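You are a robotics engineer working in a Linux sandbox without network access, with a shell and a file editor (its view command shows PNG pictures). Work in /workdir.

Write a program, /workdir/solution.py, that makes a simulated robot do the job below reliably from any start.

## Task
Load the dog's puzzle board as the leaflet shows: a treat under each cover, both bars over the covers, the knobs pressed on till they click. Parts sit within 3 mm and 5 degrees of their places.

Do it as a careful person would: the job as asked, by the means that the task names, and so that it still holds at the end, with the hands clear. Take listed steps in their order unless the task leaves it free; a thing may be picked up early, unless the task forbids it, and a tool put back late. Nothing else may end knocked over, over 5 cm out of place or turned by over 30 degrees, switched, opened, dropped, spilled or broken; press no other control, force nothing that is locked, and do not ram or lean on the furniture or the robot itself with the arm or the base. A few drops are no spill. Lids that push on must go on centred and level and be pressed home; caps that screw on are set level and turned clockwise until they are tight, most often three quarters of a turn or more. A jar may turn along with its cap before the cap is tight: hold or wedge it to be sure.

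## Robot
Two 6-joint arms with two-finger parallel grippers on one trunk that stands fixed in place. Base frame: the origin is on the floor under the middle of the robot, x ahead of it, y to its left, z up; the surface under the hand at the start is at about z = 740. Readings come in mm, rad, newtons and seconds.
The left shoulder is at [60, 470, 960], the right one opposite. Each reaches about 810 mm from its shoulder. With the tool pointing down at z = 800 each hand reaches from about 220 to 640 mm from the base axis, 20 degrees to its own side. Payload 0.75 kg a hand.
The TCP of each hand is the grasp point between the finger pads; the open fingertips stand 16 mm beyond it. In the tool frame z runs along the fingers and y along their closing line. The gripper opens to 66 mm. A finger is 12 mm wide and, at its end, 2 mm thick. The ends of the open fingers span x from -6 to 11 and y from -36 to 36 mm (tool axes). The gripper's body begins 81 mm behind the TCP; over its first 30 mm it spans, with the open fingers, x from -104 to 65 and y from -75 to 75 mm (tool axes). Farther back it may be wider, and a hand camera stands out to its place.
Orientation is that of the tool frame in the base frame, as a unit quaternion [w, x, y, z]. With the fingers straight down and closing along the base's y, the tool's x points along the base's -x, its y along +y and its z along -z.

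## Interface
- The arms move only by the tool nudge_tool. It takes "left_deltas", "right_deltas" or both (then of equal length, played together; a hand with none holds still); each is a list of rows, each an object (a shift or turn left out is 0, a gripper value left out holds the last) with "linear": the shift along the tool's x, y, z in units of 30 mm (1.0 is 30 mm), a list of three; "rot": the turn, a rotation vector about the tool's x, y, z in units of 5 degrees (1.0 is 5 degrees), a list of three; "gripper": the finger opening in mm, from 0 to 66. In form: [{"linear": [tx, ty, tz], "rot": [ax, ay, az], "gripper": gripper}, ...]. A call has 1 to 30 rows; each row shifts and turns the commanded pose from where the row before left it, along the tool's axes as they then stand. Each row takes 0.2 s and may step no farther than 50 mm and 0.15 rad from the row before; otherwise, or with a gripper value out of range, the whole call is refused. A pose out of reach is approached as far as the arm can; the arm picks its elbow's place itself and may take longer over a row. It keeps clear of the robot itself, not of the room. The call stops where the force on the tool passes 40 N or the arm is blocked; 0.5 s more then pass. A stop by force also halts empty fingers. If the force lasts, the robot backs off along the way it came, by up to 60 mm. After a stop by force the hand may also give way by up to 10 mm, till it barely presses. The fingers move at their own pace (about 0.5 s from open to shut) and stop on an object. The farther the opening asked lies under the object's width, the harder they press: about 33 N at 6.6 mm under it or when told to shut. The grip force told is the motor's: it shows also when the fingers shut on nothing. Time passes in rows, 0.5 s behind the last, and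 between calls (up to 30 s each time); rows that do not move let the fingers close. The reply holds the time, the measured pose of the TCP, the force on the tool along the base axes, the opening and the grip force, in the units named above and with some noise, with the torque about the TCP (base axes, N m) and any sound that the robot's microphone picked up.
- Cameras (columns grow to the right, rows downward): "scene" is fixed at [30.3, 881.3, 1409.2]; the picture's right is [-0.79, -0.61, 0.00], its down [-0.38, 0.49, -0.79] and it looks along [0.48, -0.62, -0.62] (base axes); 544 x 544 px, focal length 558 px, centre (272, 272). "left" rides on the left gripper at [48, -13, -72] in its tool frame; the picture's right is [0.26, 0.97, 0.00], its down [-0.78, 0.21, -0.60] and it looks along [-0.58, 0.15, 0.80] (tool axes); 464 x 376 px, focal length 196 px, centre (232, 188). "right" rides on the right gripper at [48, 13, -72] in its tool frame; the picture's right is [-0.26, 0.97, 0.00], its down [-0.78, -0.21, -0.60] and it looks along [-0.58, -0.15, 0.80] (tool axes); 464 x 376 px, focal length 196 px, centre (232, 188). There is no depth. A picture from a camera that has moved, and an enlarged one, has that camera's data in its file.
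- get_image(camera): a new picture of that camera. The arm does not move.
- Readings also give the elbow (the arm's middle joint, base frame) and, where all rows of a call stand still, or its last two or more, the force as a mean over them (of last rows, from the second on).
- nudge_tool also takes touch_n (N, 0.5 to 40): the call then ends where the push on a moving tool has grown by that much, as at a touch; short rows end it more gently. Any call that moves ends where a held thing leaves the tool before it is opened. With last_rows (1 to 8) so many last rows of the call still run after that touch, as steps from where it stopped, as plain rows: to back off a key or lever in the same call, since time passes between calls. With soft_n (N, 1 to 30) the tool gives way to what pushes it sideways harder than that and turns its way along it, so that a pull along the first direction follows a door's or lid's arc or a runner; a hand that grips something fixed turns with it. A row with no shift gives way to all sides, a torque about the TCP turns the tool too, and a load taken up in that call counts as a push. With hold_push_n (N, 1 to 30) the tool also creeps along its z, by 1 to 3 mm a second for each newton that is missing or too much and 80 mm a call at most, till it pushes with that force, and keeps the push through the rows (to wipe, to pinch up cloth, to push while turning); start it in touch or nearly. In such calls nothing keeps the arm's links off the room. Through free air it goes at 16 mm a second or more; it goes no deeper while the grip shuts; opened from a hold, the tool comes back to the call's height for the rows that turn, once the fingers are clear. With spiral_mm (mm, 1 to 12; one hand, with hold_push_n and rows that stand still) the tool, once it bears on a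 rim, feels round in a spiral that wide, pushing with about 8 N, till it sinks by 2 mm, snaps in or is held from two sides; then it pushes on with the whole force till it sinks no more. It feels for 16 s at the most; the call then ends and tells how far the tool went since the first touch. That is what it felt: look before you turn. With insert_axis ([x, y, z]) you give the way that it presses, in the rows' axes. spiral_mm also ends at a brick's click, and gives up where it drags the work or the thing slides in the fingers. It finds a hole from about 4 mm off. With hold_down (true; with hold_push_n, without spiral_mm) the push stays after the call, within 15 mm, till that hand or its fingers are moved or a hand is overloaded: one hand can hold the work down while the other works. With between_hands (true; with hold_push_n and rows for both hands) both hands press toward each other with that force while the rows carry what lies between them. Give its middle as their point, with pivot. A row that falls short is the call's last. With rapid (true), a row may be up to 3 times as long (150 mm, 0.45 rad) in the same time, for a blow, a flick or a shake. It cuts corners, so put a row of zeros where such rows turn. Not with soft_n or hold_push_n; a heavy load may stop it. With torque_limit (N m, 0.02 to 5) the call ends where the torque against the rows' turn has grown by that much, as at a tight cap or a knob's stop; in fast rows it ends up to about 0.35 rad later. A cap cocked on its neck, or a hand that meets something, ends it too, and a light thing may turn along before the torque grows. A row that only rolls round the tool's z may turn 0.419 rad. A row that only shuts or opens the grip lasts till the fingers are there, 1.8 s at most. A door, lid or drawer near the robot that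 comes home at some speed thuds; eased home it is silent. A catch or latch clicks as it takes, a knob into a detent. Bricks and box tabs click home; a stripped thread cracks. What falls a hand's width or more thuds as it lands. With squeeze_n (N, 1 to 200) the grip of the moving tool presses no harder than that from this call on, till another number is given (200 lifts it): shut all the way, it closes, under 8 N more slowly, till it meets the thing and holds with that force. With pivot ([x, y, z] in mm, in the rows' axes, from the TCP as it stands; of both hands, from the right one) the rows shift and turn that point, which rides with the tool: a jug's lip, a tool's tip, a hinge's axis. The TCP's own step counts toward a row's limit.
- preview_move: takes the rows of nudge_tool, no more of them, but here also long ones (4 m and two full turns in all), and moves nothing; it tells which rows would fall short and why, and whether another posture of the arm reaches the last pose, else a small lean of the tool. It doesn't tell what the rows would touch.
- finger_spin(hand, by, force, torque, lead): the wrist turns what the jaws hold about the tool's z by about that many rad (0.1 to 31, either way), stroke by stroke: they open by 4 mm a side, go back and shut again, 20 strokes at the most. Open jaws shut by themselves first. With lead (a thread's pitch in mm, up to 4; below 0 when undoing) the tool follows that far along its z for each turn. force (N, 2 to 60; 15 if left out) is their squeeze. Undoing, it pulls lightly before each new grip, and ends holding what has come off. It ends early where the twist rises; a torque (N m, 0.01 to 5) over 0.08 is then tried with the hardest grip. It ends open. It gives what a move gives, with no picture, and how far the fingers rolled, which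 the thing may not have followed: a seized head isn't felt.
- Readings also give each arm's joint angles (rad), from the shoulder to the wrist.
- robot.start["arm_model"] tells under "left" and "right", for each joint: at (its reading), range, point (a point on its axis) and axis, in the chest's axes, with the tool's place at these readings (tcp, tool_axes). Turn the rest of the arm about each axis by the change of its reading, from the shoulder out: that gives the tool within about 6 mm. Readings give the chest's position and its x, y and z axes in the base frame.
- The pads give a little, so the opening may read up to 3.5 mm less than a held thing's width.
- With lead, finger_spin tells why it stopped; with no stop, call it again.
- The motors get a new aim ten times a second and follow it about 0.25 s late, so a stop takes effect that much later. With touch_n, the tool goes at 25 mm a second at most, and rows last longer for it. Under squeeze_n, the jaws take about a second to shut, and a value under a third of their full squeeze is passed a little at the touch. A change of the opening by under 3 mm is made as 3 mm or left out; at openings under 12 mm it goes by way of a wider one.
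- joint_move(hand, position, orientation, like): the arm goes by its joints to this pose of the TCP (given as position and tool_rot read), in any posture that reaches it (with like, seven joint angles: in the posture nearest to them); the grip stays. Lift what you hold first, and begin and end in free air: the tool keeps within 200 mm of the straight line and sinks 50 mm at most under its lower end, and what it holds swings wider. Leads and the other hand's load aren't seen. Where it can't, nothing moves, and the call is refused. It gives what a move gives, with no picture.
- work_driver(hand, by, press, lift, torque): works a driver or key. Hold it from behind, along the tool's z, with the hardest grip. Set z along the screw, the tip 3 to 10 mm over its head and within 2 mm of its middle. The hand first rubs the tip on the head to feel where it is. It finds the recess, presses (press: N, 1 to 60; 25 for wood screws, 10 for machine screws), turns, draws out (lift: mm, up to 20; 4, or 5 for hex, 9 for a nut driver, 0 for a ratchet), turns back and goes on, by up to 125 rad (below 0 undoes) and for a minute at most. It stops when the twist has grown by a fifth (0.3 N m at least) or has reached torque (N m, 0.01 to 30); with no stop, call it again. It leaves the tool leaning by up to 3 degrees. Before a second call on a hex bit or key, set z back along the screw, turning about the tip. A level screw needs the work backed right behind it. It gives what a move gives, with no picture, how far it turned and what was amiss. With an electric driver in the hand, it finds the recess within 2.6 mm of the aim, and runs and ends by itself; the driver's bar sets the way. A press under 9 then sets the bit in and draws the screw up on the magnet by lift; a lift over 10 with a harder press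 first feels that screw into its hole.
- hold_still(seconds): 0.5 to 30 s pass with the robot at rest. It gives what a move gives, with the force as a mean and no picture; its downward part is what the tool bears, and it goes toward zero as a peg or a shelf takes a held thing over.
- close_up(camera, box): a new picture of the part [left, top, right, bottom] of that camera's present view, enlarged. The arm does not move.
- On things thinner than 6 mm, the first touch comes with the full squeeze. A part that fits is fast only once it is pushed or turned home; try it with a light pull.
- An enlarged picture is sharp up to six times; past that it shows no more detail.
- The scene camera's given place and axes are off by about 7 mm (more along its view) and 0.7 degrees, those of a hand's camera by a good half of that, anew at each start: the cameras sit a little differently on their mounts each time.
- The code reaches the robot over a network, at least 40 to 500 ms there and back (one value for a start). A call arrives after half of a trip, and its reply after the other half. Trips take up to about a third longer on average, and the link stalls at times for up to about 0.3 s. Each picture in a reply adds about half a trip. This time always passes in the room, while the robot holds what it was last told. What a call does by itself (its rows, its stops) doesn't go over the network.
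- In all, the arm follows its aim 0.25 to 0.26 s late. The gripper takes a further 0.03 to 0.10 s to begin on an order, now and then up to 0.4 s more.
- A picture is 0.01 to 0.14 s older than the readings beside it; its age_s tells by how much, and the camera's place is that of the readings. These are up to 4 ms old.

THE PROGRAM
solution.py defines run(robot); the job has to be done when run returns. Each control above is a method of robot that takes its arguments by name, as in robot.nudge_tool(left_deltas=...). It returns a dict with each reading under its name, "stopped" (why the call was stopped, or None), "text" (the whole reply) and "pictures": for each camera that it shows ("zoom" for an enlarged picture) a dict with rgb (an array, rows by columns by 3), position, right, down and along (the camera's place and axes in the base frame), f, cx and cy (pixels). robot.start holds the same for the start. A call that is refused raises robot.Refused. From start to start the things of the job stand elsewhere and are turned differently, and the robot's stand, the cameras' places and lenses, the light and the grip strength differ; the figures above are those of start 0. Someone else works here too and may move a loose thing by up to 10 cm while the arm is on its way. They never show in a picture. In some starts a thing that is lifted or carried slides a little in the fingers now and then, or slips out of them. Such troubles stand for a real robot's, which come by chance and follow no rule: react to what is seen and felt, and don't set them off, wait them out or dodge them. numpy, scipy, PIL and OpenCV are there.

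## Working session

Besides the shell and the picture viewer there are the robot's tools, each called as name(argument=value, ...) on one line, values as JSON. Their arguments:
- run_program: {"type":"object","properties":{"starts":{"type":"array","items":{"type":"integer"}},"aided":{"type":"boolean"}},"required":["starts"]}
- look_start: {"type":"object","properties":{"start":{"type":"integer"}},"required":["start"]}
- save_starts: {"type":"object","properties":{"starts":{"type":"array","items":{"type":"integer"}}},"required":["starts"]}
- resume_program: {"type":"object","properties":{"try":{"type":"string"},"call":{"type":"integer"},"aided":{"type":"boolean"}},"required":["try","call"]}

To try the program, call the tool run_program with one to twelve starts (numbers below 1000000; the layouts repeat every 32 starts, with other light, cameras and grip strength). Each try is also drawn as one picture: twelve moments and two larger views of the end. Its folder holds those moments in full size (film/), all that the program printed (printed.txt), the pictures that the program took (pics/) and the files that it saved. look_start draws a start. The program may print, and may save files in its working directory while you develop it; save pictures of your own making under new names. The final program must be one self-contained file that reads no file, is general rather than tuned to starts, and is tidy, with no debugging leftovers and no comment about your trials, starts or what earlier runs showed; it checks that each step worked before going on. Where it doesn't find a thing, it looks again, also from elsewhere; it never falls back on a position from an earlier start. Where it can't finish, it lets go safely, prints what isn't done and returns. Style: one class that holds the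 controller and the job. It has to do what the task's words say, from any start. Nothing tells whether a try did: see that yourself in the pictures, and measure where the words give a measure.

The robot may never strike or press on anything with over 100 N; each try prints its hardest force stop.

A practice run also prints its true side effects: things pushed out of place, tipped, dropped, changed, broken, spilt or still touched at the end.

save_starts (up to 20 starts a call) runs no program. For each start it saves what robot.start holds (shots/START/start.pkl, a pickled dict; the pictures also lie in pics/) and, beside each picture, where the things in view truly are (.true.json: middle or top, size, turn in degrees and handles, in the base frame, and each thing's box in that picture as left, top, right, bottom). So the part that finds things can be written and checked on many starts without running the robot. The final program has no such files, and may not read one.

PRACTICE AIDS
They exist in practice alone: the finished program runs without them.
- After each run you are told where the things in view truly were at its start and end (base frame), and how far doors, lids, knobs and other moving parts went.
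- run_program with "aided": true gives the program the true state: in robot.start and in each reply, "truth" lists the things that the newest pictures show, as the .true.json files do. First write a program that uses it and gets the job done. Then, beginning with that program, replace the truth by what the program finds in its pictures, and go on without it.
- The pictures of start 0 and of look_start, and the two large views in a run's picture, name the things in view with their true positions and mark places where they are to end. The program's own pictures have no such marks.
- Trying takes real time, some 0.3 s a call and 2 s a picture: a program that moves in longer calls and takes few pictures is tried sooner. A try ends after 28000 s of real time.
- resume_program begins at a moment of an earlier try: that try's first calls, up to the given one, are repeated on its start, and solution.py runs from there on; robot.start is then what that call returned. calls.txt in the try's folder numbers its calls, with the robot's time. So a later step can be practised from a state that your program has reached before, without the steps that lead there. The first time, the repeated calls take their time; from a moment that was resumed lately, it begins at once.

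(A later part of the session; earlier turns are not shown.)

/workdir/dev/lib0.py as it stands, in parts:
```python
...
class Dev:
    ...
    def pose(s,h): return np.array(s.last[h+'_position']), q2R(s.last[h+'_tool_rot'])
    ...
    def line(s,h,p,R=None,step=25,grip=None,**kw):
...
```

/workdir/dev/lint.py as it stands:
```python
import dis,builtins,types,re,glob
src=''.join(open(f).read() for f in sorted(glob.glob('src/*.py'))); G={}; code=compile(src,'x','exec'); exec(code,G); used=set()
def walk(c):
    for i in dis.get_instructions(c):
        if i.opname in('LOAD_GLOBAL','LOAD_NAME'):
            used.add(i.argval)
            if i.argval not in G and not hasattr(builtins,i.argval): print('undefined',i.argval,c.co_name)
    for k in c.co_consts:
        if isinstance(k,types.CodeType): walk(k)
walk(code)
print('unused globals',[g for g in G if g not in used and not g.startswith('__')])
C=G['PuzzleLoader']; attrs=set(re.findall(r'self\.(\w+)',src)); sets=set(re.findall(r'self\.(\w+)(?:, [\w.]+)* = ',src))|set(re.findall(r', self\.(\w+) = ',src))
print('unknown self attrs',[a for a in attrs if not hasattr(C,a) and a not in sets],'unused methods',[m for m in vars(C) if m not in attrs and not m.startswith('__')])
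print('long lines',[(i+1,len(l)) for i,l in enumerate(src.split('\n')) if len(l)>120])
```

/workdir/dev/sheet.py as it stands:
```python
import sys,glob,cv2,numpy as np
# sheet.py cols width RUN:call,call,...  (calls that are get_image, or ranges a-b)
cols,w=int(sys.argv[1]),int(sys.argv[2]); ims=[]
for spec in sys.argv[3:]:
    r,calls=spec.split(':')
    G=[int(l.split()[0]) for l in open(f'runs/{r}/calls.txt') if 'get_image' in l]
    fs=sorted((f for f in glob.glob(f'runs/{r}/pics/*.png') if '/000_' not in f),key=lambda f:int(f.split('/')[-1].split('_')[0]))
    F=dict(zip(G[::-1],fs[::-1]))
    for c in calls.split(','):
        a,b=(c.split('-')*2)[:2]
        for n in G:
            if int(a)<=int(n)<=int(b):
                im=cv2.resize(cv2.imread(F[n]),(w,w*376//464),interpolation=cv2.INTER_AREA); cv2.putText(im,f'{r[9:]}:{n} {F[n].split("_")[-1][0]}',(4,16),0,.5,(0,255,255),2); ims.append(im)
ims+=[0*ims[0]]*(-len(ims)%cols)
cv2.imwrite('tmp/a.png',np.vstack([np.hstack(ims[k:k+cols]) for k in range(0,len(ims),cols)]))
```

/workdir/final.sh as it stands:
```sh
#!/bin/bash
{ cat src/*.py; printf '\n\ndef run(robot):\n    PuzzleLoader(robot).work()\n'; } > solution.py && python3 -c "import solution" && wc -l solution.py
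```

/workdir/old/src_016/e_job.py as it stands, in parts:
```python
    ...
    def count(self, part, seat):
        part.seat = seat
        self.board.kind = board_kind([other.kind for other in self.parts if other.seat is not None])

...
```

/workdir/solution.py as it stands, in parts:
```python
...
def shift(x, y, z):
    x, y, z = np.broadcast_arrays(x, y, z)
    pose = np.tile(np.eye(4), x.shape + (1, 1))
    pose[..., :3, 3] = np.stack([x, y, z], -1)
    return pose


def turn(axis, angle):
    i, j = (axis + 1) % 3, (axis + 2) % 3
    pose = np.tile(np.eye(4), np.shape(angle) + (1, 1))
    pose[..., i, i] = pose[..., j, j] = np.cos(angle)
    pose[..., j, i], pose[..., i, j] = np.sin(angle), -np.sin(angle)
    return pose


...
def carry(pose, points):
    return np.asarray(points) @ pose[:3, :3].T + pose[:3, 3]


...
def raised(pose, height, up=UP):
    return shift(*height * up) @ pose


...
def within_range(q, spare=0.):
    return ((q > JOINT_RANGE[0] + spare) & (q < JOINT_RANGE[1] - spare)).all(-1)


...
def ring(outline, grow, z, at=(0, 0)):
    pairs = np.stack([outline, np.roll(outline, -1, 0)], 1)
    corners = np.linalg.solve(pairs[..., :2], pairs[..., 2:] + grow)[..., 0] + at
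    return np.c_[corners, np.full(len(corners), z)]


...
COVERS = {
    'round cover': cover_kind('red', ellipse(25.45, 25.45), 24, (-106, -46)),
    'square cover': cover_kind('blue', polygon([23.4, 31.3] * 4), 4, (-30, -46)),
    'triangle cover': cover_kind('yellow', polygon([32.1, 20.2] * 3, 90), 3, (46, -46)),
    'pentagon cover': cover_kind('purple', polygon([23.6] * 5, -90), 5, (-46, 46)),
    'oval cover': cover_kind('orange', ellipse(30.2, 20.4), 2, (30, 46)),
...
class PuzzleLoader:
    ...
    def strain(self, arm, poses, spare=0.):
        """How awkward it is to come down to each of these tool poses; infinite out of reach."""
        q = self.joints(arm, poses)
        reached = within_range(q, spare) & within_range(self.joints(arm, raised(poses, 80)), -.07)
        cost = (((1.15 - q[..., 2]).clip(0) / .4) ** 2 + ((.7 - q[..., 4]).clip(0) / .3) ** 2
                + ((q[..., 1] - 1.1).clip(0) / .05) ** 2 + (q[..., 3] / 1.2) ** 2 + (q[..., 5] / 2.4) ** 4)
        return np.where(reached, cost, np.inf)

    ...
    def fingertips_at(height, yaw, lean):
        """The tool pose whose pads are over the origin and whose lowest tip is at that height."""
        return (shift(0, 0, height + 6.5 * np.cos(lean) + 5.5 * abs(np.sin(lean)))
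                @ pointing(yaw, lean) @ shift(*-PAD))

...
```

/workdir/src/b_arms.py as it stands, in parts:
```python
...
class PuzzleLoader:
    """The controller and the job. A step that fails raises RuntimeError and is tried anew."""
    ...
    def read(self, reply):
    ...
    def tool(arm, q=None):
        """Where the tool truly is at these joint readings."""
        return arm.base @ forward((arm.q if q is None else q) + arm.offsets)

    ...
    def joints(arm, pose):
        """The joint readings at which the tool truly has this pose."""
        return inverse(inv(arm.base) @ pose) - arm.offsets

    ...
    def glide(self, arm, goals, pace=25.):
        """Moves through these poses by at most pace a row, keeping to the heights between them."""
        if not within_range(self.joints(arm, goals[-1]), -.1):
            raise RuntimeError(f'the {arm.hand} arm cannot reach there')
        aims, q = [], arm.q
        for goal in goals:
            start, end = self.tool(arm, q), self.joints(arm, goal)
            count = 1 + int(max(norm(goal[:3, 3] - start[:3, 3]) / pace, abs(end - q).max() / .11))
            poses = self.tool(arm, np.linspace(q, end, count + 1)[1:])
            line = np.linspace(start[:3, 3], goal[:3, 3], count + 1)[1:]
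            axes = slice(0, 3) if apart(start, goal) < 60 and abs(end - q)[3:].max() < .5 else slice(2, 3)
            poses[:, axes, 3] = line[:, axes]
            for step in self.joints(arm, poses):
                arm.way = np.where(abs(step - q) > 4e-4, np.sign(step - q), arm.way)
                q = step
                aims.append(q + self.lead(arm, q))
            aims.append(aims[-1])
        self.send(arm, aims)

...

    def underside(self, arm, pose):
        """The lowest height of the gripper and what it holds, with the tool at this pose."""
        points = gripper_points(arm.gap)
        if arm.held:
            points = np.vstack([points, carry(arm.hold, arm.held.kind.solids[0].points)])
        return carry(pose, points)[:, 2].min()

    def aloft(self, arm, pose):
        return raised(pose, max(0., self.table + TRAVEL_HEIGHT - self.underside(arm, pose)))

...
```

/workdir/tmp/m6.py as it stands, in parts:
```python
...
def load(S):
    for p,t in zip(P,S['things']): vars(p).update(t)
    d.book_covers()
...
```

```bash
cd /workdir && python3 - <<'E'
p='src/b_arms.py'; s=open(p).read()
a="""            poses[:, axes, 3] = line[:, axes]
"""
b=a+"""            lowest = min(self.underside(arm, start), self.underside(arm, goal))
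            poses[:, 2, 3] += (lowest - self.underside(arm, poses)).clip(0)  # a bar's end dips as the wrist swings
"""
assert s.count(a)==1; s=s.replace(a,b)
a='''    def underside(self, arm, pose):
        """The lowest height of the gripper and what it holds, with the tool at this pose."""'''
b='''    def underside(self, arm, poses):
        """The lowest height of the gripper and what it holds, with the tool at each of these poses."""'''
assert s.count(a)==1; s=s.replace(a,b)
a="        return carry(pose, points)[:, 2].min()\n"
b="        return (poses[..., 2, :3] @ points.T).min(-1) + poses[..., 2, 3]\n"
assert s.count(a)==1; s=s.replace(a,b)
open(p,'w').write(s)
E
./final.sh; diff old/final_049.py solution.py; sed -n 92,118p solution.py; cp old/final_049.py tmp/old049.py; cat > dev/swing.py <<'E'
import pickle,numpy as np,sys,time
sys.path[:0]=['.','tmp']
import solution as new, old049 as old
from solution import shift,turn,raised,inv,norm,within_range,carry
class Rb: start=pickle.load(open('shots/112/start.pkl','rb'))
rng=np.random.default_rng(1)
Ls={m:m.PuzzleLoader(Rb) for m in (old,new)}
def play(m,side,kind,grasp,a,b):
    L=Ls[m]; arm=L.arms[side]; K=getattr(m,kind) if kind else None
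    arm.held=[p for p in L.parts if p.kind is K][0] if K else None; arm.hold=inv(grasp); arm.gap=32 if K else 50
    arm.q=L.joints(arm,a); got=[]
    L.send=lambda arm,aims: got.extend(aims); L.lead=lambda arm,q:0
    t=time.time(); L.glide(arm,[L.aloft(arm,a),L.aloft(arm,b)]); t=time.time()-t
    Q=np.array([arm.q]+got)
    k=next(i for i in range(1,len(Q)) if (Q[i]==Q[i-1]).all())
    low=min(L.underside(arm,L.tool(arm,q)) for q in Q[k:])-740
    over=np.maximum(m.RANGE[:,0]-Q,Q-m.RANGE[:,1]).max() if hasattr(m,'RANGE') else max([0]+[s for s in (.0,.03,.07,.1,.2,.3) if not within_range(Q,-s).all()])
    return low,abs(np.diff(Q,axis=0)).max(),over,t
L=Ls[new]
for name,kind,leans in (('bar steep','BAR',(35,55)),('bar seat','BAR',(-20,30)),('knob','KNOB',(-20,55)),('empty',None,(-20,55))):
    R=[]
    while len(R)<120:
        side=rng.integers(2); arm=L.arms[side]
        grasp=L.fingertips_at(3.,0.,np.radians(rng.uniform(*leans)))
        a,b=(shift(rng.uniform(230,760),rng.uniform(-500,500),z)@turn(2,rng.uniform(-np.pi,np.pi))@grasp for z in (740,rng.choice([740,784])))
        if not np.isfinite(L.strain(arm,np.array([a,b]))).all() or L.strain(arm,np.array([a,b])).max()>6: continue
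        a,b=raised(a,50),raised(b,40)
        try: R.append([play(m,side,kind,grasp,a,b) for m in (old,new)])
        except RuntimeError: pass
    R=np.array(R)
    for j,n in enumerate(('old','new')):
        print(name,n,'low',np.percentile(R[:,j,0],[0,10,50]).round(),'step',np.percentile(R[:,j,1],[50,90,100]).round(2),'over',np.percentile(R[:,j,2],[50,90,97,100]).round(2),'t',R[:,j,3].mean().round(3))
E
timeout 100 python3 dev/swing.py
```

```text
1606 solution.py
644a645,646
>             lowest = min(self.underside(arm, start), self.underside(arm, goal))
>             poses[:, 2, 3] += (lowest - self.underside(arm, poses)).clip(0)  # a bar's end dips as the wrist swings
703,704c705,706
<     def underside(self, arm, pose):
<         """The lowest height of the gripper and what it holds, with the tool at this pose."""
---
>     def underside(self, arm, poses):
>         """The lowest height of the gripper and what it holds, with the tool at each of these poses."""
708c710
<         return carry(pose, points)[:, 2].min()
---
>         return (poses[..., 2, :3] @ points.T).min(-1) + poses[..., 2, 3]
JOINT_RANGE = np.array([[-1.5, -1.2, .48, -1.7, .22, -2.85], [1.5, 1.2, 2.9, 1.7, 2.1, 2.85]])
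PLATFORM_FRONT, PLATFORM_TOP = 170., 835.


def forward(q):
    return (turn(2, q[..., 0]) @ turn(1, q[..., 1]) @ shift(ELBOW_OFFSET, 0, UPPER_ARM)
            @ turn(1, q[..., 2]) @ shift(0, 0, FOREARM)
            @ turn(2, q[..., 3]) @ turn(1, q[..., 4]) @ turn(2, q[..., 5]) @ shift(0, 0, HAND))


def inverse(pose):
    wrist = pose[..., :3, 3] - HAND * pose[..., :3, 2]
    upper, kink = np.hypot(ELBOW_OFFSET, UPPER_ARM), np.arctan2(ELBOW_OFFSET, UPPER_ARM)
    cosine = ((wrist ** 2).sum(-1) - upper ** 2 - FOREARM ** 2) / (2 * upper * FOREARM)
    bend = np.arccos(np.clip(cosine, -1, 1))
    waist = np.arctan2(wrist[..., 1], wrist[..., 0])
    shoulder = (np.arctan2(norm(wrist[..., :2], axis=-1), wrist[..., 2]) - kink
                - np.arctan2(FOREARM * np.sin(bend), upper + FOREARM * np.cos(bend)))
    rest = turn(1, -shoulder - bend - kink) @ turn(2, -waist) @ pose
    return np.stack([waist, shoulder, bend + kink, np.arctan2(rest[..., 1, 2], rest[..., 0, 2]),
                     np.arccos(np.clip(rest[..., 2, 2], -1, 1)),
                     np.arctan2(rest[..., 2, 1], -rest[..., 2, 0])], -1)


def within_range(q, spare=0.):
    return ((q > JOINT_RANGE[0] + spare) & (q < JOINT_RANGE[1] - spare)).all(-1)

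bar steep old low [-29. -24.  64.] step [0.11 0.12 0.14] over [0.  0.  0.  0.2] t 0.003
bar steep new low [96. 96. 96.] step [0.11 0.14 0.17] over [0.   0.   0.06 0.2 ] t 0.007
bar seat old low [19. 51. 88.] step [0.11 0.11 0.12] over [0. 0. 0. 0.] t 0.003
bar seat new low [96. 96. 96.] step [0.11 0.11 0.12] over [0. 0. 0. 0.] t 0.008
knob old low [88. 90. 95.] step [0.11 0.11 0.13] over [0. 0. 0. 0.] t 0.003
knob new low [96. 96. 96.] step [0.11 0.11 0.13] over [0. 0. 0. 0.] t 0.008
empty old low [83. 91. 96.] step [0.11 0.11 0.13] over [0.   0.   0.   0.03] t 0.003
empty new low [96. 96. 96.] step [0.11 0.12 0.14] over [0.   0.   0.   0.03] t 0.007
```

```bash
cd /workdir && cp solution.py old/final_054.py && cp -r src old/src_054
```

```text
(no output)
```

run_program(starts=[176,107,108,109,110])

```text
start 176: the program ran to its end; ended at 1838 s after 944 calls; force stops 0; side effects: none; picture: runs/054_start176/film.png
truly, at the start (base frame, mm): puzzle board middle [496.0, -42.0, 775.0], turned 180.0 degrees; dog treat middle [424.0, -272.0, 752.0], turned -91.0 degrees; dog treat middle [417.0, -320.0, 752.0], turned -110.0 degrees; dog treat middle [471.0, -279.0, 752.0], turned -94.0 degrees; dog treat middle [464.0, -326.0, 752.0], turned -83.0 degrees; dog treat middle [519.0, -286.0, 752.0], turned -103.0 degrees; dog treat middle [512.0, -333.0, 752.0], turned -88.0 degrees; round cover middle [774.0, 354.0, 759.0], turned -172.0 degrees; square cover middle [463.0, 129.0, 759.0], turned -39.0 degrees; triangle cover middle [637.0, 438.0, 759.0], turned -112.0 degrees; hexagon cover middle [609.0, 313.0, 759.0], turned 63.0 degrees; oval cover middle [536.0, 232.0, 759.0], turned 10.0 degrees; pentagon cover middle [313.0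, 309.0, 759.0], turned 20.0 degrees; lock bar middle [556.0, -188.0, 747.0], turned -3.0 degrees; lock bar middle [739.0, -272.0, 747.0], turned 170.0 degrees; lock knob middle [664.0, 129.0, 753.0], turned 168.0 degrees
truly, at the end (base frame, mm): puzzle board middle [335.0, -12.0, 775.0], turned 178.0 degrees; round cover middle [442.0, 30.0, 789.0], turned -154.0 degrees; hexagon cover middle [227.0, -53.0, 789.0], turned -3.0 degrees; oval cover middle [304.0, -56.0, 789.0], turned -2.0 degrees; pentagon cover middle [382.0, -60.0, 789.0], turned -110.0 degrees; lock bar middle [338.0, -58.0, 790.0], turned -2.0 degrees; lock bar middle [331.0, 34.0, 790.0], turned 177.0 degrees; lock knob middle [449.0, -63.0, 811.0], turned 146.0 degrees; lock knob middle [221.0, 39.0, 811.0], turned 124.0 degrees; treat tray middle [468.0, -303.0, 746.0], turned -98.0 degrees
Setback: the knob does not sit right.
Setback: the knob does not sit right.
Setback: the knob does not sit right.
Setback: the knob did not go in.
Setback: the knob does not sit right.
The puzzle board is loaded.

start 107: the program ran to its end; ended at 1318 s after 714 calls; force stops 0; side effects: none; picture: runs/054_start107/film.png
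truly, at the start (base frame, mm): puzzle board middle [534.0, 5.0, 775.0], turned 171.0 degrees; dog treat middle [390.0, -353.0, 752.0], turned -83.0 degrees; dog treat middle [390.0, -401.0, 752.0], turned -102.0 degrees; dog treat middle [438.0, -353.0, 752.0], turned -86.0 degrees; dog treat middle [438.0, -401.0, 752.0], turned -75.0 degrees; dog treat middle [486.0, -353.0, 752.0], turned -95.0 degrees; dog treat middle [486.0, -401.0, 752.0], turned -80.0 degrees; round cover middle [582.0, 256.0, 759.0], turned -38.0 degrees; square cover middle [457.0, 469.0, 759.0], turned 119.0 degrees; triangle cover middle [708.0, 313.0, 759.0], turned -35.0 degrees; hexagon cover middle [276.0, 148.0, 759.0], turned 161.0 degrees; oval cover middle [397.0, 273.0, 759.0], turned 56.0 degrees; pentagon cover middle [750.0, 408.0, 759.0], turned 111.0 degrees; lock bar middle [569.0, -192.0, 747.0], turned -3.0 degrees; lock bar middle [543.0, -265.0, 747.0], turned -180.0 degrees; lock knob middle [504.0, 192.0, 753.0], turned -14.0 degrees
truly, at the end (base frame, mm): puzzle board middle [354.0, -4.0, 775.0], turned -176.0 degrees; round cover middle [457.0, 48.0, 789.0], turned -54.0 degrees; square cover middle [381.0, 43.0, 789.0], turned 93.0 degrees; hexagon cover middle [252.0, -57.0, 789.0], turned 124.0 degrees; pentagon cover middle [401.0, -45.0, 789.0], turned 40.0 degrees; lock bar middle [362.0, -50.0, 790.0], turned 4.0 degrees; lock bar middle [346.0, 41.0, 790.0], turned -176.0 degrees; lock knob middle [473.0, -43.0, 811.0], turned -94.0 degrees; treat tray middle [438.0, -377.0, 746.0], turned -90.0 degrees
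Setback: the triangle cover is not where it was.
The puzzle board is loaded.

start 108: the program ran to its end; ended at 1272 s after 718 calls; force stops 0; side effects: none; picture: runs/054_start108/film.png
truly, at the start (base frame, mm): puzzle board middle [495.0, 70.0, 775.0], turned -100.0 degrees; dog treat middle [478.0, -299.0, 752.0], turned -112.0 degrees; dog treat middle [455.0, -341.0, 752.0], turned -131.0 degrees; dog treat middle [520.0, -322.0, 752.0], turned -115.0 degrees; dog treat middle [496.0, -364.0, 752.0], turned -104.0 degrees; dog treat middle [562.0, -346.0, 752.0], turned -124.0 degrees; dog treat middle [538.0, -388.0, 752.0], turned -109.0 degrees; round cover middle [795.0, 398.0, 759.0], turned 179.0 degrees; square cover middle [381.0, 508.0, 759.0], turned 62.0 degrees; triangle cover middle [449.0, 338.0, 759.0], turned 91.0 degrees; hexagon cover middle [534.0, 321.0, 759.0], turned -7.0 degrees; oval cover middle [579.0, 403.0, 759.0], turned -147.0 degrees; pentagon cover middle [494.0, 460.0, 759.0], turned -179.0 degrees; lock bar middle [565.0, -135.0, 747.0], turned 0.0 degrees; lock bar middle [522.0, -206.0, 747.0], turned 175.0 degrees; lock knob middle [655.0, 228.0, 753.0], turned -68.0 degrees
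truly, at the end (base frame, mm): puzzle board middle [315.0, 11.0, 775.0], turned -94.0 degrees; round cover middle [276.0, 119.0, 789.0], turned -81.0 degrees; square cover middle [271.0, 44.0, 789.0], turned -4.0 degrees; triangle cover middle [263.0, -27.0, 789.0], turned 25.0 degrees; hexagon cover middle [354.0, -99.0, 789.0], turned -94.0 degrees; oval cover middle [359.0, -22.0, 789.0], turned 88.0 degrees; pentagon cover middle [361.0, 51.0, 789.0], turned 122.0 degrees; lock bar middle [360.0, 13.0, 790.0], turned 86.0 degrees; lock bar middle [269.0, 10.0, 790.0], turned -94.0 degrees; lock knob middle [261.0, -102.0, 811.0], turned -42.0 degrees; lock knob middle [368.0, 123.0, 811.0], turned 133.0 degrees; treat tray middle [508.0, -343.0, 746.0], turned -119.0 degrees
Setback: the triangle cover is not where it was.
Setback: the knob does not sit right.
The puzzle board is loaded.

start 109: the program ran to its end; ended at 1392 s after 728 calls; force stops 0; side effects: none; picture: runs/054_start109/film.png
truly, at the start (base frame, mm): puzzle board middle [489.0, 40.0, 775.0], turned -164.0 degrees; dog treat middle [398.0, -347.0, 752.0], turned -112.0 degrees; dog treat middle [375.0, -389.0, 752.0], turned -131.0 degrees; dog treat middle [440.0, -371.0, 752.0], turned -115.0 degrees; dog treat middle [417.0, -413.0, 752.0], turned -104.0 degrees; dog treat middle [482.0, -394.0, 752.0], turned -124.0 degrees; dog treat middle [459.0, -436.0, 752.0], turned -109.0 degrees; round cover middle [777.0, 332.0, 759.0], turned 47.0 degrees; square cover middle [712.0, 495.0, 759.0], turned 10.0 degrees; triangle cover middle [484.0, 364.0, 759.0], turned -19.0 degrees; hexagon cover middle [427.0, 253.0, 759.0], turned 35.0 degrees; oval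 cover middle [624.0, 342.0, 759.0], turned -63.0 degrees; pentagon cover middle [521.0, 510.0, 759.0], turned 1.0 degrees; lock bar middle [553.0, -185.0, 747.0], turned -8.0 degrees; lock bar middle [509.0, -252.0, 747.0], turned 179.0 degrees; lock knob middle [648.0, 243.0, 753.0], turned -113.0 degrees
truly, at the end (base frame, mm): puzzle board middle [353.0, 14.0, 775.0], turned -179.0 degrees; round cover middle [458.0, 63.0, 789.0], turned 169.0 degrees; square cover middle [383.0, 62.0, 789.0], turned -88.0 degrees; triangle cover middle [311.0, 63.0, 789.0], turned -58.0 degrees; hexagon cover middle [249.0, -34.0, 789.0], turned 2.0 degrees; oval cover middle [325.0, -32.0, 789.0], turned -179.0 degrees; pentagon cover middle [404.0, -31.0, 789.0], turned -107.0 degrees; lock bar middle [359.0, -30.0, 790.0], turned 1.0 degrees; lock bar middle [348.0, 60.0, 790.0], turned -178.0 degrees; lock knob middle [471.0, -29.0, 811.0], turned -143.0 degrees; lock knob middle [236.0, 57.0, 811.0], turned -103.0 degrees; treat tray middle [428.0, -392.0, 746.0], turned -119.0 degrees
Setback: the pentagon cover is not where it was.
Setback: the square cover does not sit right.
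Setback: the bar did not go in.
The puzzle board is loaded.

start 110: the program ran to its end; ended at 1324 s after 706 calls; force stops 0; side effects: none; picture: runs/054_start110/film.png
truly, at the start (base frame, mm): puzzle board middle [489.0, 38.0, 775.0], turned 10.0 degrees; dog treat middle [497.0, -241.0, 752.0], turned -83.0 degrees; dog treat middle [497.0, -289.0, 752.0], turned -102.0 degrees; dog treat middle [545.0, -241.0, 752.0], turned -86.0 degrees; dog treat middle [545.0, -289.0, 752.0], turned -75.0 degrees; dog treat middle [593.0, -241.0, 752.0], turned -95.0 degrees; dog treat middle [593.0, -289.0, 752.0], turned -80.0 degrees; round cover middle [476.0, 449.0, 759.0], turned -12.0 degrees; square cover middle [759.0, 468.0, 759.0], turned 129.0 degrees; triangle cover middle [301.0, 325.0, 759.0], turned 24.0 degrees; hexagon cover middle [573.0, 384.0, 759.0], turned 75.0 degrees; oval cover middle [662.0, 350.0, 759.0], turned -22.0 degrees; pentagon cover middle [415.0, 564.0, 759.0], turned 55.0 degrees; lock bar middle [625.0, -155.0, 747.0], turned 5.0 degrees; lock bar middle [512.0, -407.0, 747.0], turned 2.0 degrees; lock knob middle [553.0, 486.0, 753.0], turned 30.0 degrees
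truly, at the end (base frame, mm): puzzle board middle [361.0, -14.0, 775.0], turned 4.0 degrees; round cover middle [258.0, -67.0, 789.0], turned -40.0 degrees; square cover middle [334.0, -62.0, 789.0], turned 94.0 degrees; triangle cover middle [405.0, -60.0, 789.0], turned 125.0 degrees; hexagon cover middle [463.0, 38.0, 789.0], turned 64.0 degrees; oval cover middle [388.0, 33.0, 789.0], turned 6.0 degrees; pentagon cover middle [312.0, 31.0, 789.0], turned 4.0 degrees; lock bar middle [353.0, 30.0, 790.0], turned -177.0 degrees; lock bar middle [367.0, -59.0, 790.0], turned 3.0 degrees; lock knob middle [242.0, 24.0, 811.0], turned -42.0 degrees; lock knob middle [479.0, -52.0, 811.0], turned 169.0 degrees
The puzzle board is loaded.
```

```bash
cd /workdir && ls dev && for d in $(ls -d runs/05[4-9]_*); do echo == $d; cat $d/printed.txt; echo; done
```

```text
b1.py
b2.py
b3.py
b4.py
b5.py
b6.py
b7.py
b8.py
b9.py
barlib.py
base.py
calib2.py
calib3.py
calib_board.py
colstat.py
cr.py
edit.py
g1.py
g2.py
g3.py
h1.py
h2.py
h3.py
h4.py
h5.py
h6.py
h7.py
h8.py
h9.py
j1.py
j2.py
j3.py
j4.py
j5.py
k1.py
k2.py
k3.py
k4.py
kin.py
lastpics.py
lib0.py
lib1.py
lint.py
mont.py
p1.py
p2.py
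p3.py
p4.py
probe112.py
r1.py
r2.py
r3.py
r4.py
r5.py
raw.py
replay.py
resume.py
s1.py
s2.py
sheet.py
show.py
state.py
swing.py
swing112.py
t1.py
t10.py
t11.py
t12.py
t2.py
t3.py
t4.py
t5.py
t6.py
t7.py
t8.py
t9.py
tail_coax.py
tail_creep.py
tail_drop.py
tail_job.py
tail_knob.py
tail_one.py
tail_ramp.py
tail_spiral.py
tail_survey.py
tail_treats.py
tr.py
util.py
v1.py
vis.py
w1.py
w2.py
z1.py
z2.py
z3.py
z4.py
z5.py
== runs/054_start107
Setback: the triangle cover is not where it was.
The puzzle board is loaded.

== runs/054_start108
Setback: the triangle cover is not where it was.
Setback: the knob does not sit right.
The puzzle board is loaded.

== runs/054_start109
Setback: the pentagon cover is not where it was.
Setback: the square cover does not sit right.
Setback: the bar did not go in.
The puzzle board is loaded.

== runs/054_start110
The puzzle board is loaded.

== runs/054_start176
Setback: the knob does not sit right.
Setback: the knob does not sit right.
Setback: the knob does not sit right.
Setback: the knob did not go in.
Setback: the knob does not sit right.
The puzzle board is loaded.
```

```bash
cd /workdir && cmp solution.py old/final_054.py && echo same && ls -d runs/05[3-9]_*
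```

```text
same
runs/053_start112
runs/054_start107
runs/054_start108
runs/054_start109
runs/054_start110
runs/054_start176
```

```bash
cd /workdir && python3 - <<'E'
import numpy as np
W={'round':(-106,-46),'square':(-30,-46),'triangle':(46,-46),'pentagon':(-46,46),'oval':(30,46),'hexagon':(106,46)}
S={'round':None,'square':90,'triangle':120,'pentagon':72,'oval':180,'hexagon':60}
import solution
T={176:((335,-12,178),dict(round=(442,30,0),hexagon=(227,-53,-3),oval=(304,-56,-2),pentagon=(382,-60,-110)),[(338,-58,-2),(331,34,177)],[(449,-63),(221,39)]),
107:((354,-4,-176),dict(round=(457,48,0),square=(381,43,93),hexagon=(252,-57,124),pentagon=(401,-45,40)),[(362,-50,4),(346,41,-176)],[(473,-43)]),
108:((315,11,-94),dict(round=(276,119,0),square=(271,44,-4),triangle=(263,-27,25),hexagon=(354,-99,-94),oval=(359,-22,88),pentagon=(361,51,122)),[(360,13,86),(269,10,-94)],[(261,-102),(368,123)]),
109:((353,14,-179),dict(round=(458,63,0),square=(383,62,-88),triangle=(311,63,-58),hexagon=(249,-34,2),oval=(325,-32,-179),pentagon=(404,-31,-107)),[(359,-30,1),(348,60,-178)],[(471,-29),(236,57)]),
110:((361,-14,4),dict(round=(258,-67,0),square=(334,-62,94),triangle=(405,-60,125),hexagon=(463,38,64),oval=(388,33,6),pentagon=(312,31,4)),[(353,30,-177),(367,-59,3)],[(242,24),(479,-52)])}
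for s,(b,cov,bars,knobs) in T.items():
    loc=lambda p:(complex(*p[:2])-complex(*b[:2]))*np.exp(-1j*np.radians(b[2]))
    ang=lambda a,m:abs((a-b[2]+m/2)%m-m/2) if m else 0
    o=[(n,round(abs(loc(p)-complex(*W[n])-(4j if 0 else 0)),1),ang(p[2],S[n]),np.round(loc(p)-complex(*W[n]),1)) for n,p in cov.items()]
    o+=[('bar',round(min(abs(loc(p)-z) for z in (5-46j,-5+46j)),1),ang(p[2],180)) for p in bars]
    o+=[('knob',round(min(abs(loc(p)-complex(*z)) for z in solution.POSTS),1)) for p in knobs]
    print(s,[x[:3] if x[0]!='triangle' else x for x in o])
E
python3 dev/lint.py 2>&1 | tail -5
python3 dev/sheet.py 8 200 054_start176:590-944 && cp tmp/a.png tmp/k176.png; python3 dev/sheet.py 8 200 054_start107:560-714 && cp tmp/a.png tmp/k107.png
```

```text
176 [('round', np.float64(0.6), 0), ('hexagon', np.float64(1.4), 1.0), ('oval', np.float64(1.1), 0.0), ('pentagon', np.float64(2.7), 0.0), ('bar', np.float64(0.4), 0.0), ('bar', np.float64(0.6), 1.0), ('knob', np.float64(1.0)), ('knob', np.float64(1.0))]
107 [('round', np.float64(1.4), 0), ('square', np.float64(1.0), 1.0), ('hexagon', np.float64(0.6), 0.0), ('pentagon', np.float64(2.7), 0.0), ('bar', np.float64(0.5), 0.0), ('bar', np.float64(0.6), 0.0), ('knob', np.float64(1.2))]
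108 [('round', np.float64(1.1), 0), ('square', np.float64(0.2), 0.0), ('triangle', np.float64(5.5), 1.0, np.complex128(-4.5-3.2j)), ('hexagon', np.float64(1.2), 0.0), ('oval', np.float64(0.2), 2.0), ('pentagon', np.float64(4.1), 0.0), ('bar', np.float64(1.3), 0.0), ('bar', np.float64(0.8), 0.0), ('knob', np.float64(0.5)), ('knob', np.float64(1.1))]
109 [('round', np.float64(1.2), 0), ('square', np.float64(1.7), 1.0), ('triangle', np.float64(6.1), 1.0, np.complex128(-4.9-3.7j)), ('hexagon', np.float64(1.2), 1.0), ('oval', np.float64(1.3), 0.0), ('pentagon', np.float64(4.2), 0.0), ('bar', np.float64(1.9), 0.0), ('bar', np.float64(0.8), 1.0), ('knob', np.float64(1.6)), ('knob', np.float64(1.0))]
110 [('round', np.float64(0.5), 0), ('square', np.float64(0.3), 0.0), ('triangle', np.float64(6.1), 1.0, np.complex128(-5.3-3j)), ('hexagon', np.float64(1.4), 0.0), ('oval', np.float64(1.0), 2.0), ('pentagon', np.float64(2.3), 0.0), ('bar', np.float64(1.6), 1.0), ('bar', np.float64(2.3), 1.0), ('knob', np.float64(0.2)), ('knob', np.float64(0.9))]
unused globals ['PuzzleLoader']
unknown self attrs [] unused methods ['work']
long lines []
```

View /workdir/tmp/k176.png

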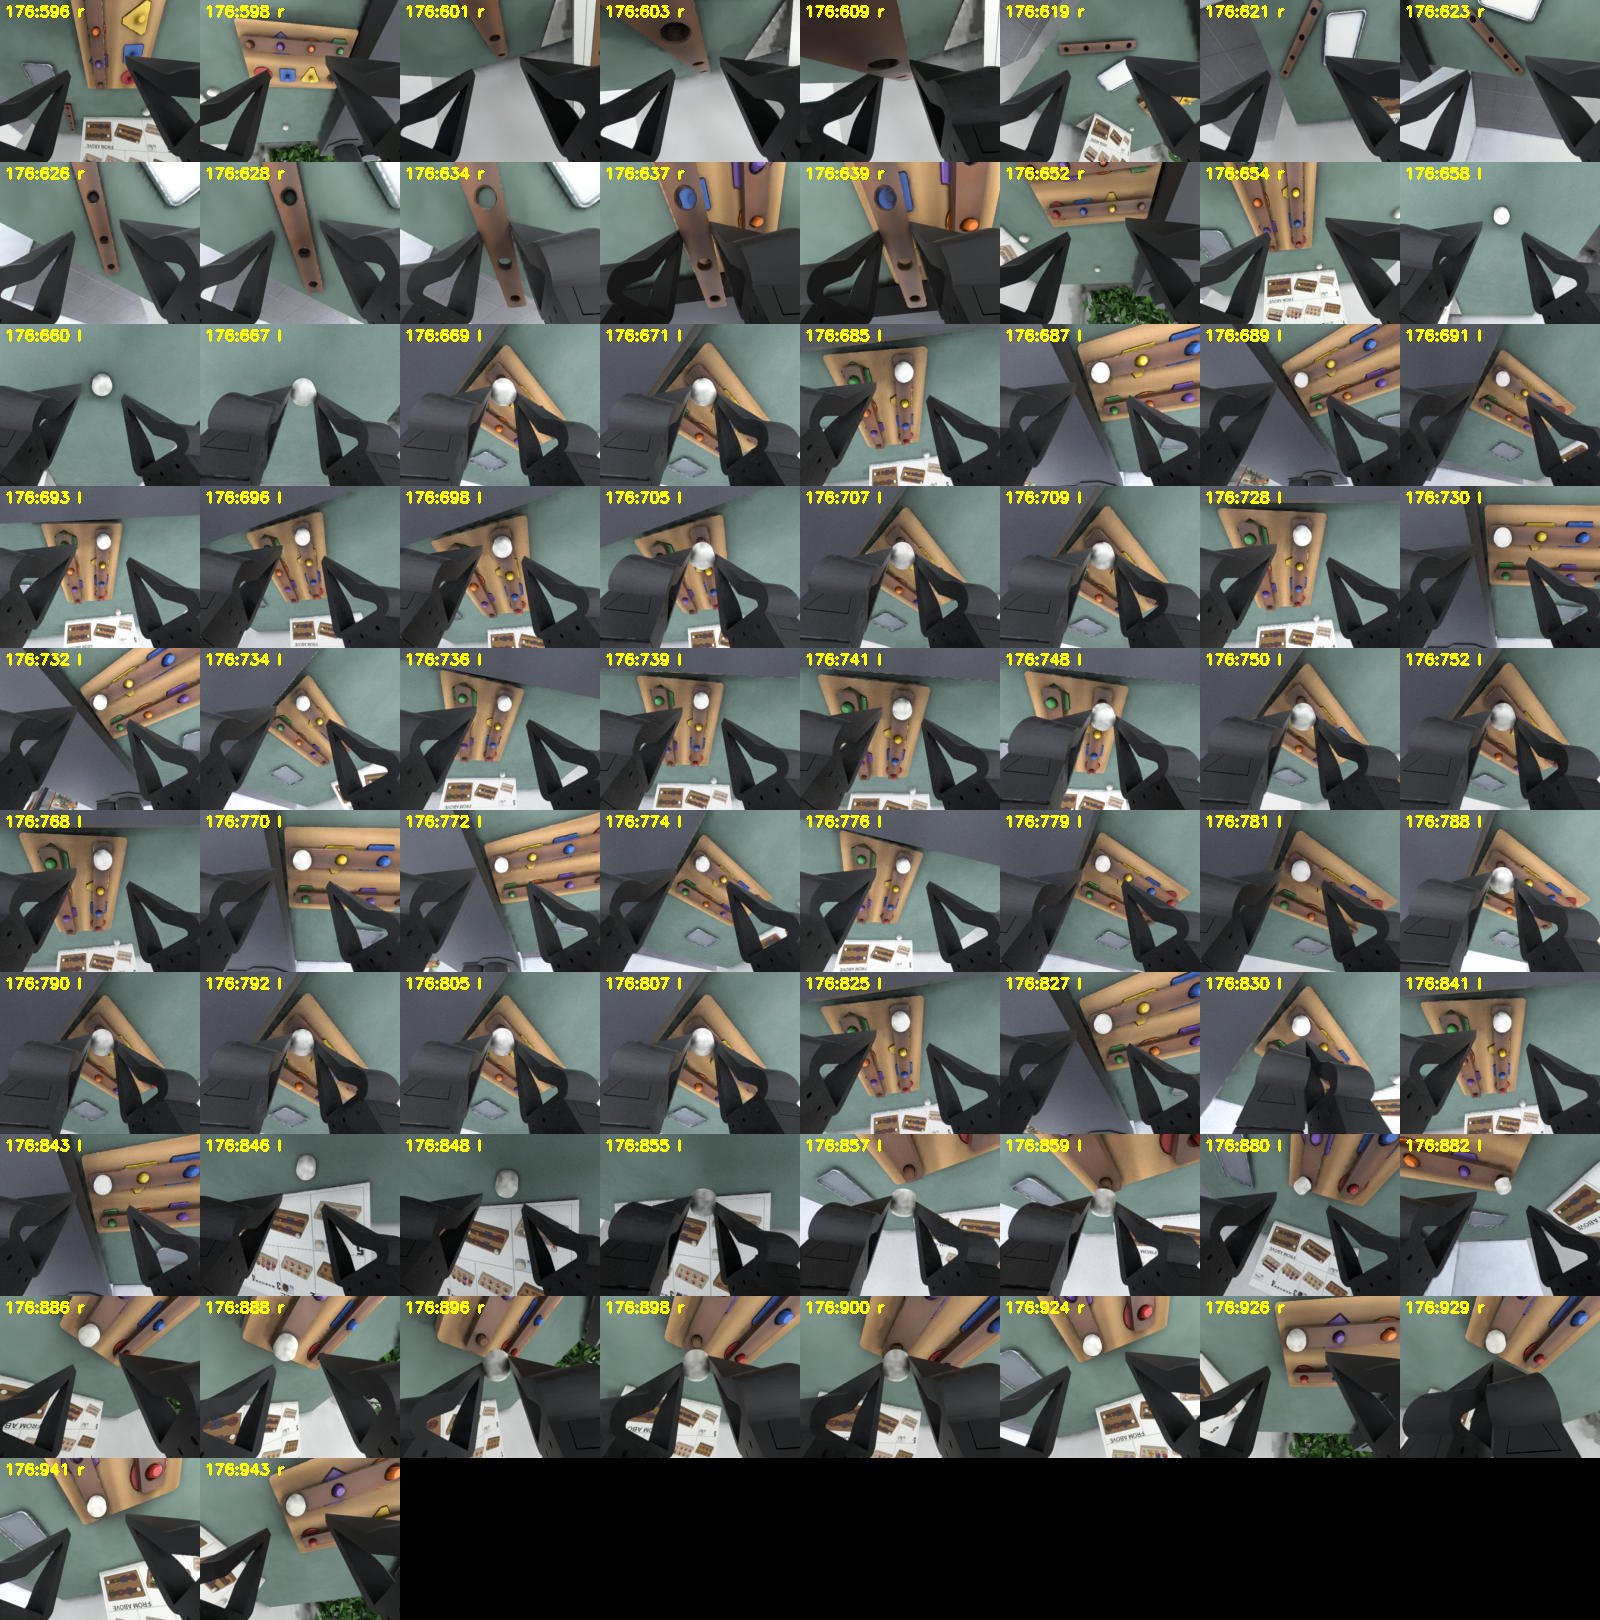

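View /workdir/tmp/k107.png

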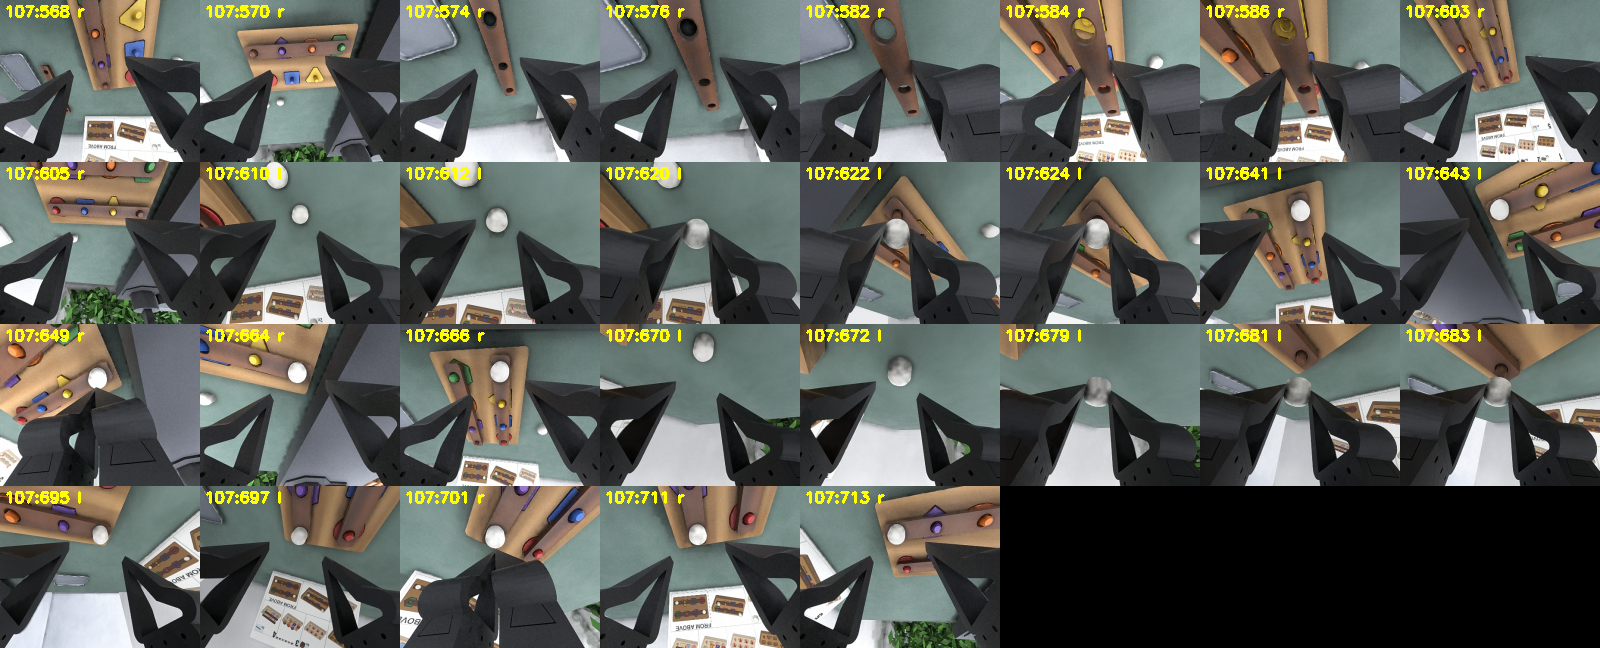

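```bash
cd /workdir && python3 - <<'E'
import numpy as np, solution as S
D={'triangle':{108:((315,11,-94),(263,-27,25)),109:((353,14,-179),(311,63,-58)),110:((361,-14,4),(405,-60,125))},
'pentagon':{176:((335,-12,178),(382,-60,-110)),107:((354,-4,-176),(401,-45,40)),108:((315,11,-94),(361,51,122)),109:((353,14,-179),(404,-31,-107)),110:((361,-14,4),(312,31,4))}}
for n,rows in D.items():
    k=S.COVERS[n+' cover']; p=S.ring(k.outline,0,0)[:,:2]; c=complex(*(p.min(0)+p.max(0))/2)
    print(n,'box centre from stem',np.round(c,1))
    for s,(b,q) in rows.items():
        stem=complex(*q[:2])-c*np.exp(1j*np.radians(q[2]))
        print('  ',s,round(abs((stem-complex(*b[:2]))*np.exp(-1j*np.radians(b[2]))-complex(*k.well)),1))
E
cmp solution.py old/final_054.py && cmp solution.py runs/054_start176/solution.py && echo final-is-tested-file; grep -nE "open\(|pickle|imwrite|truth" solution.py
```

```text
triangle box centre from stem (-0+5.9j)
   108 0.8
   109 0.7
   110 0.2
pentagon box centre from stem 2.8j
   176 0.5
   107 0.5
   108 1.4
   109 1.8
   110 0.5
final-is-tested-file
```

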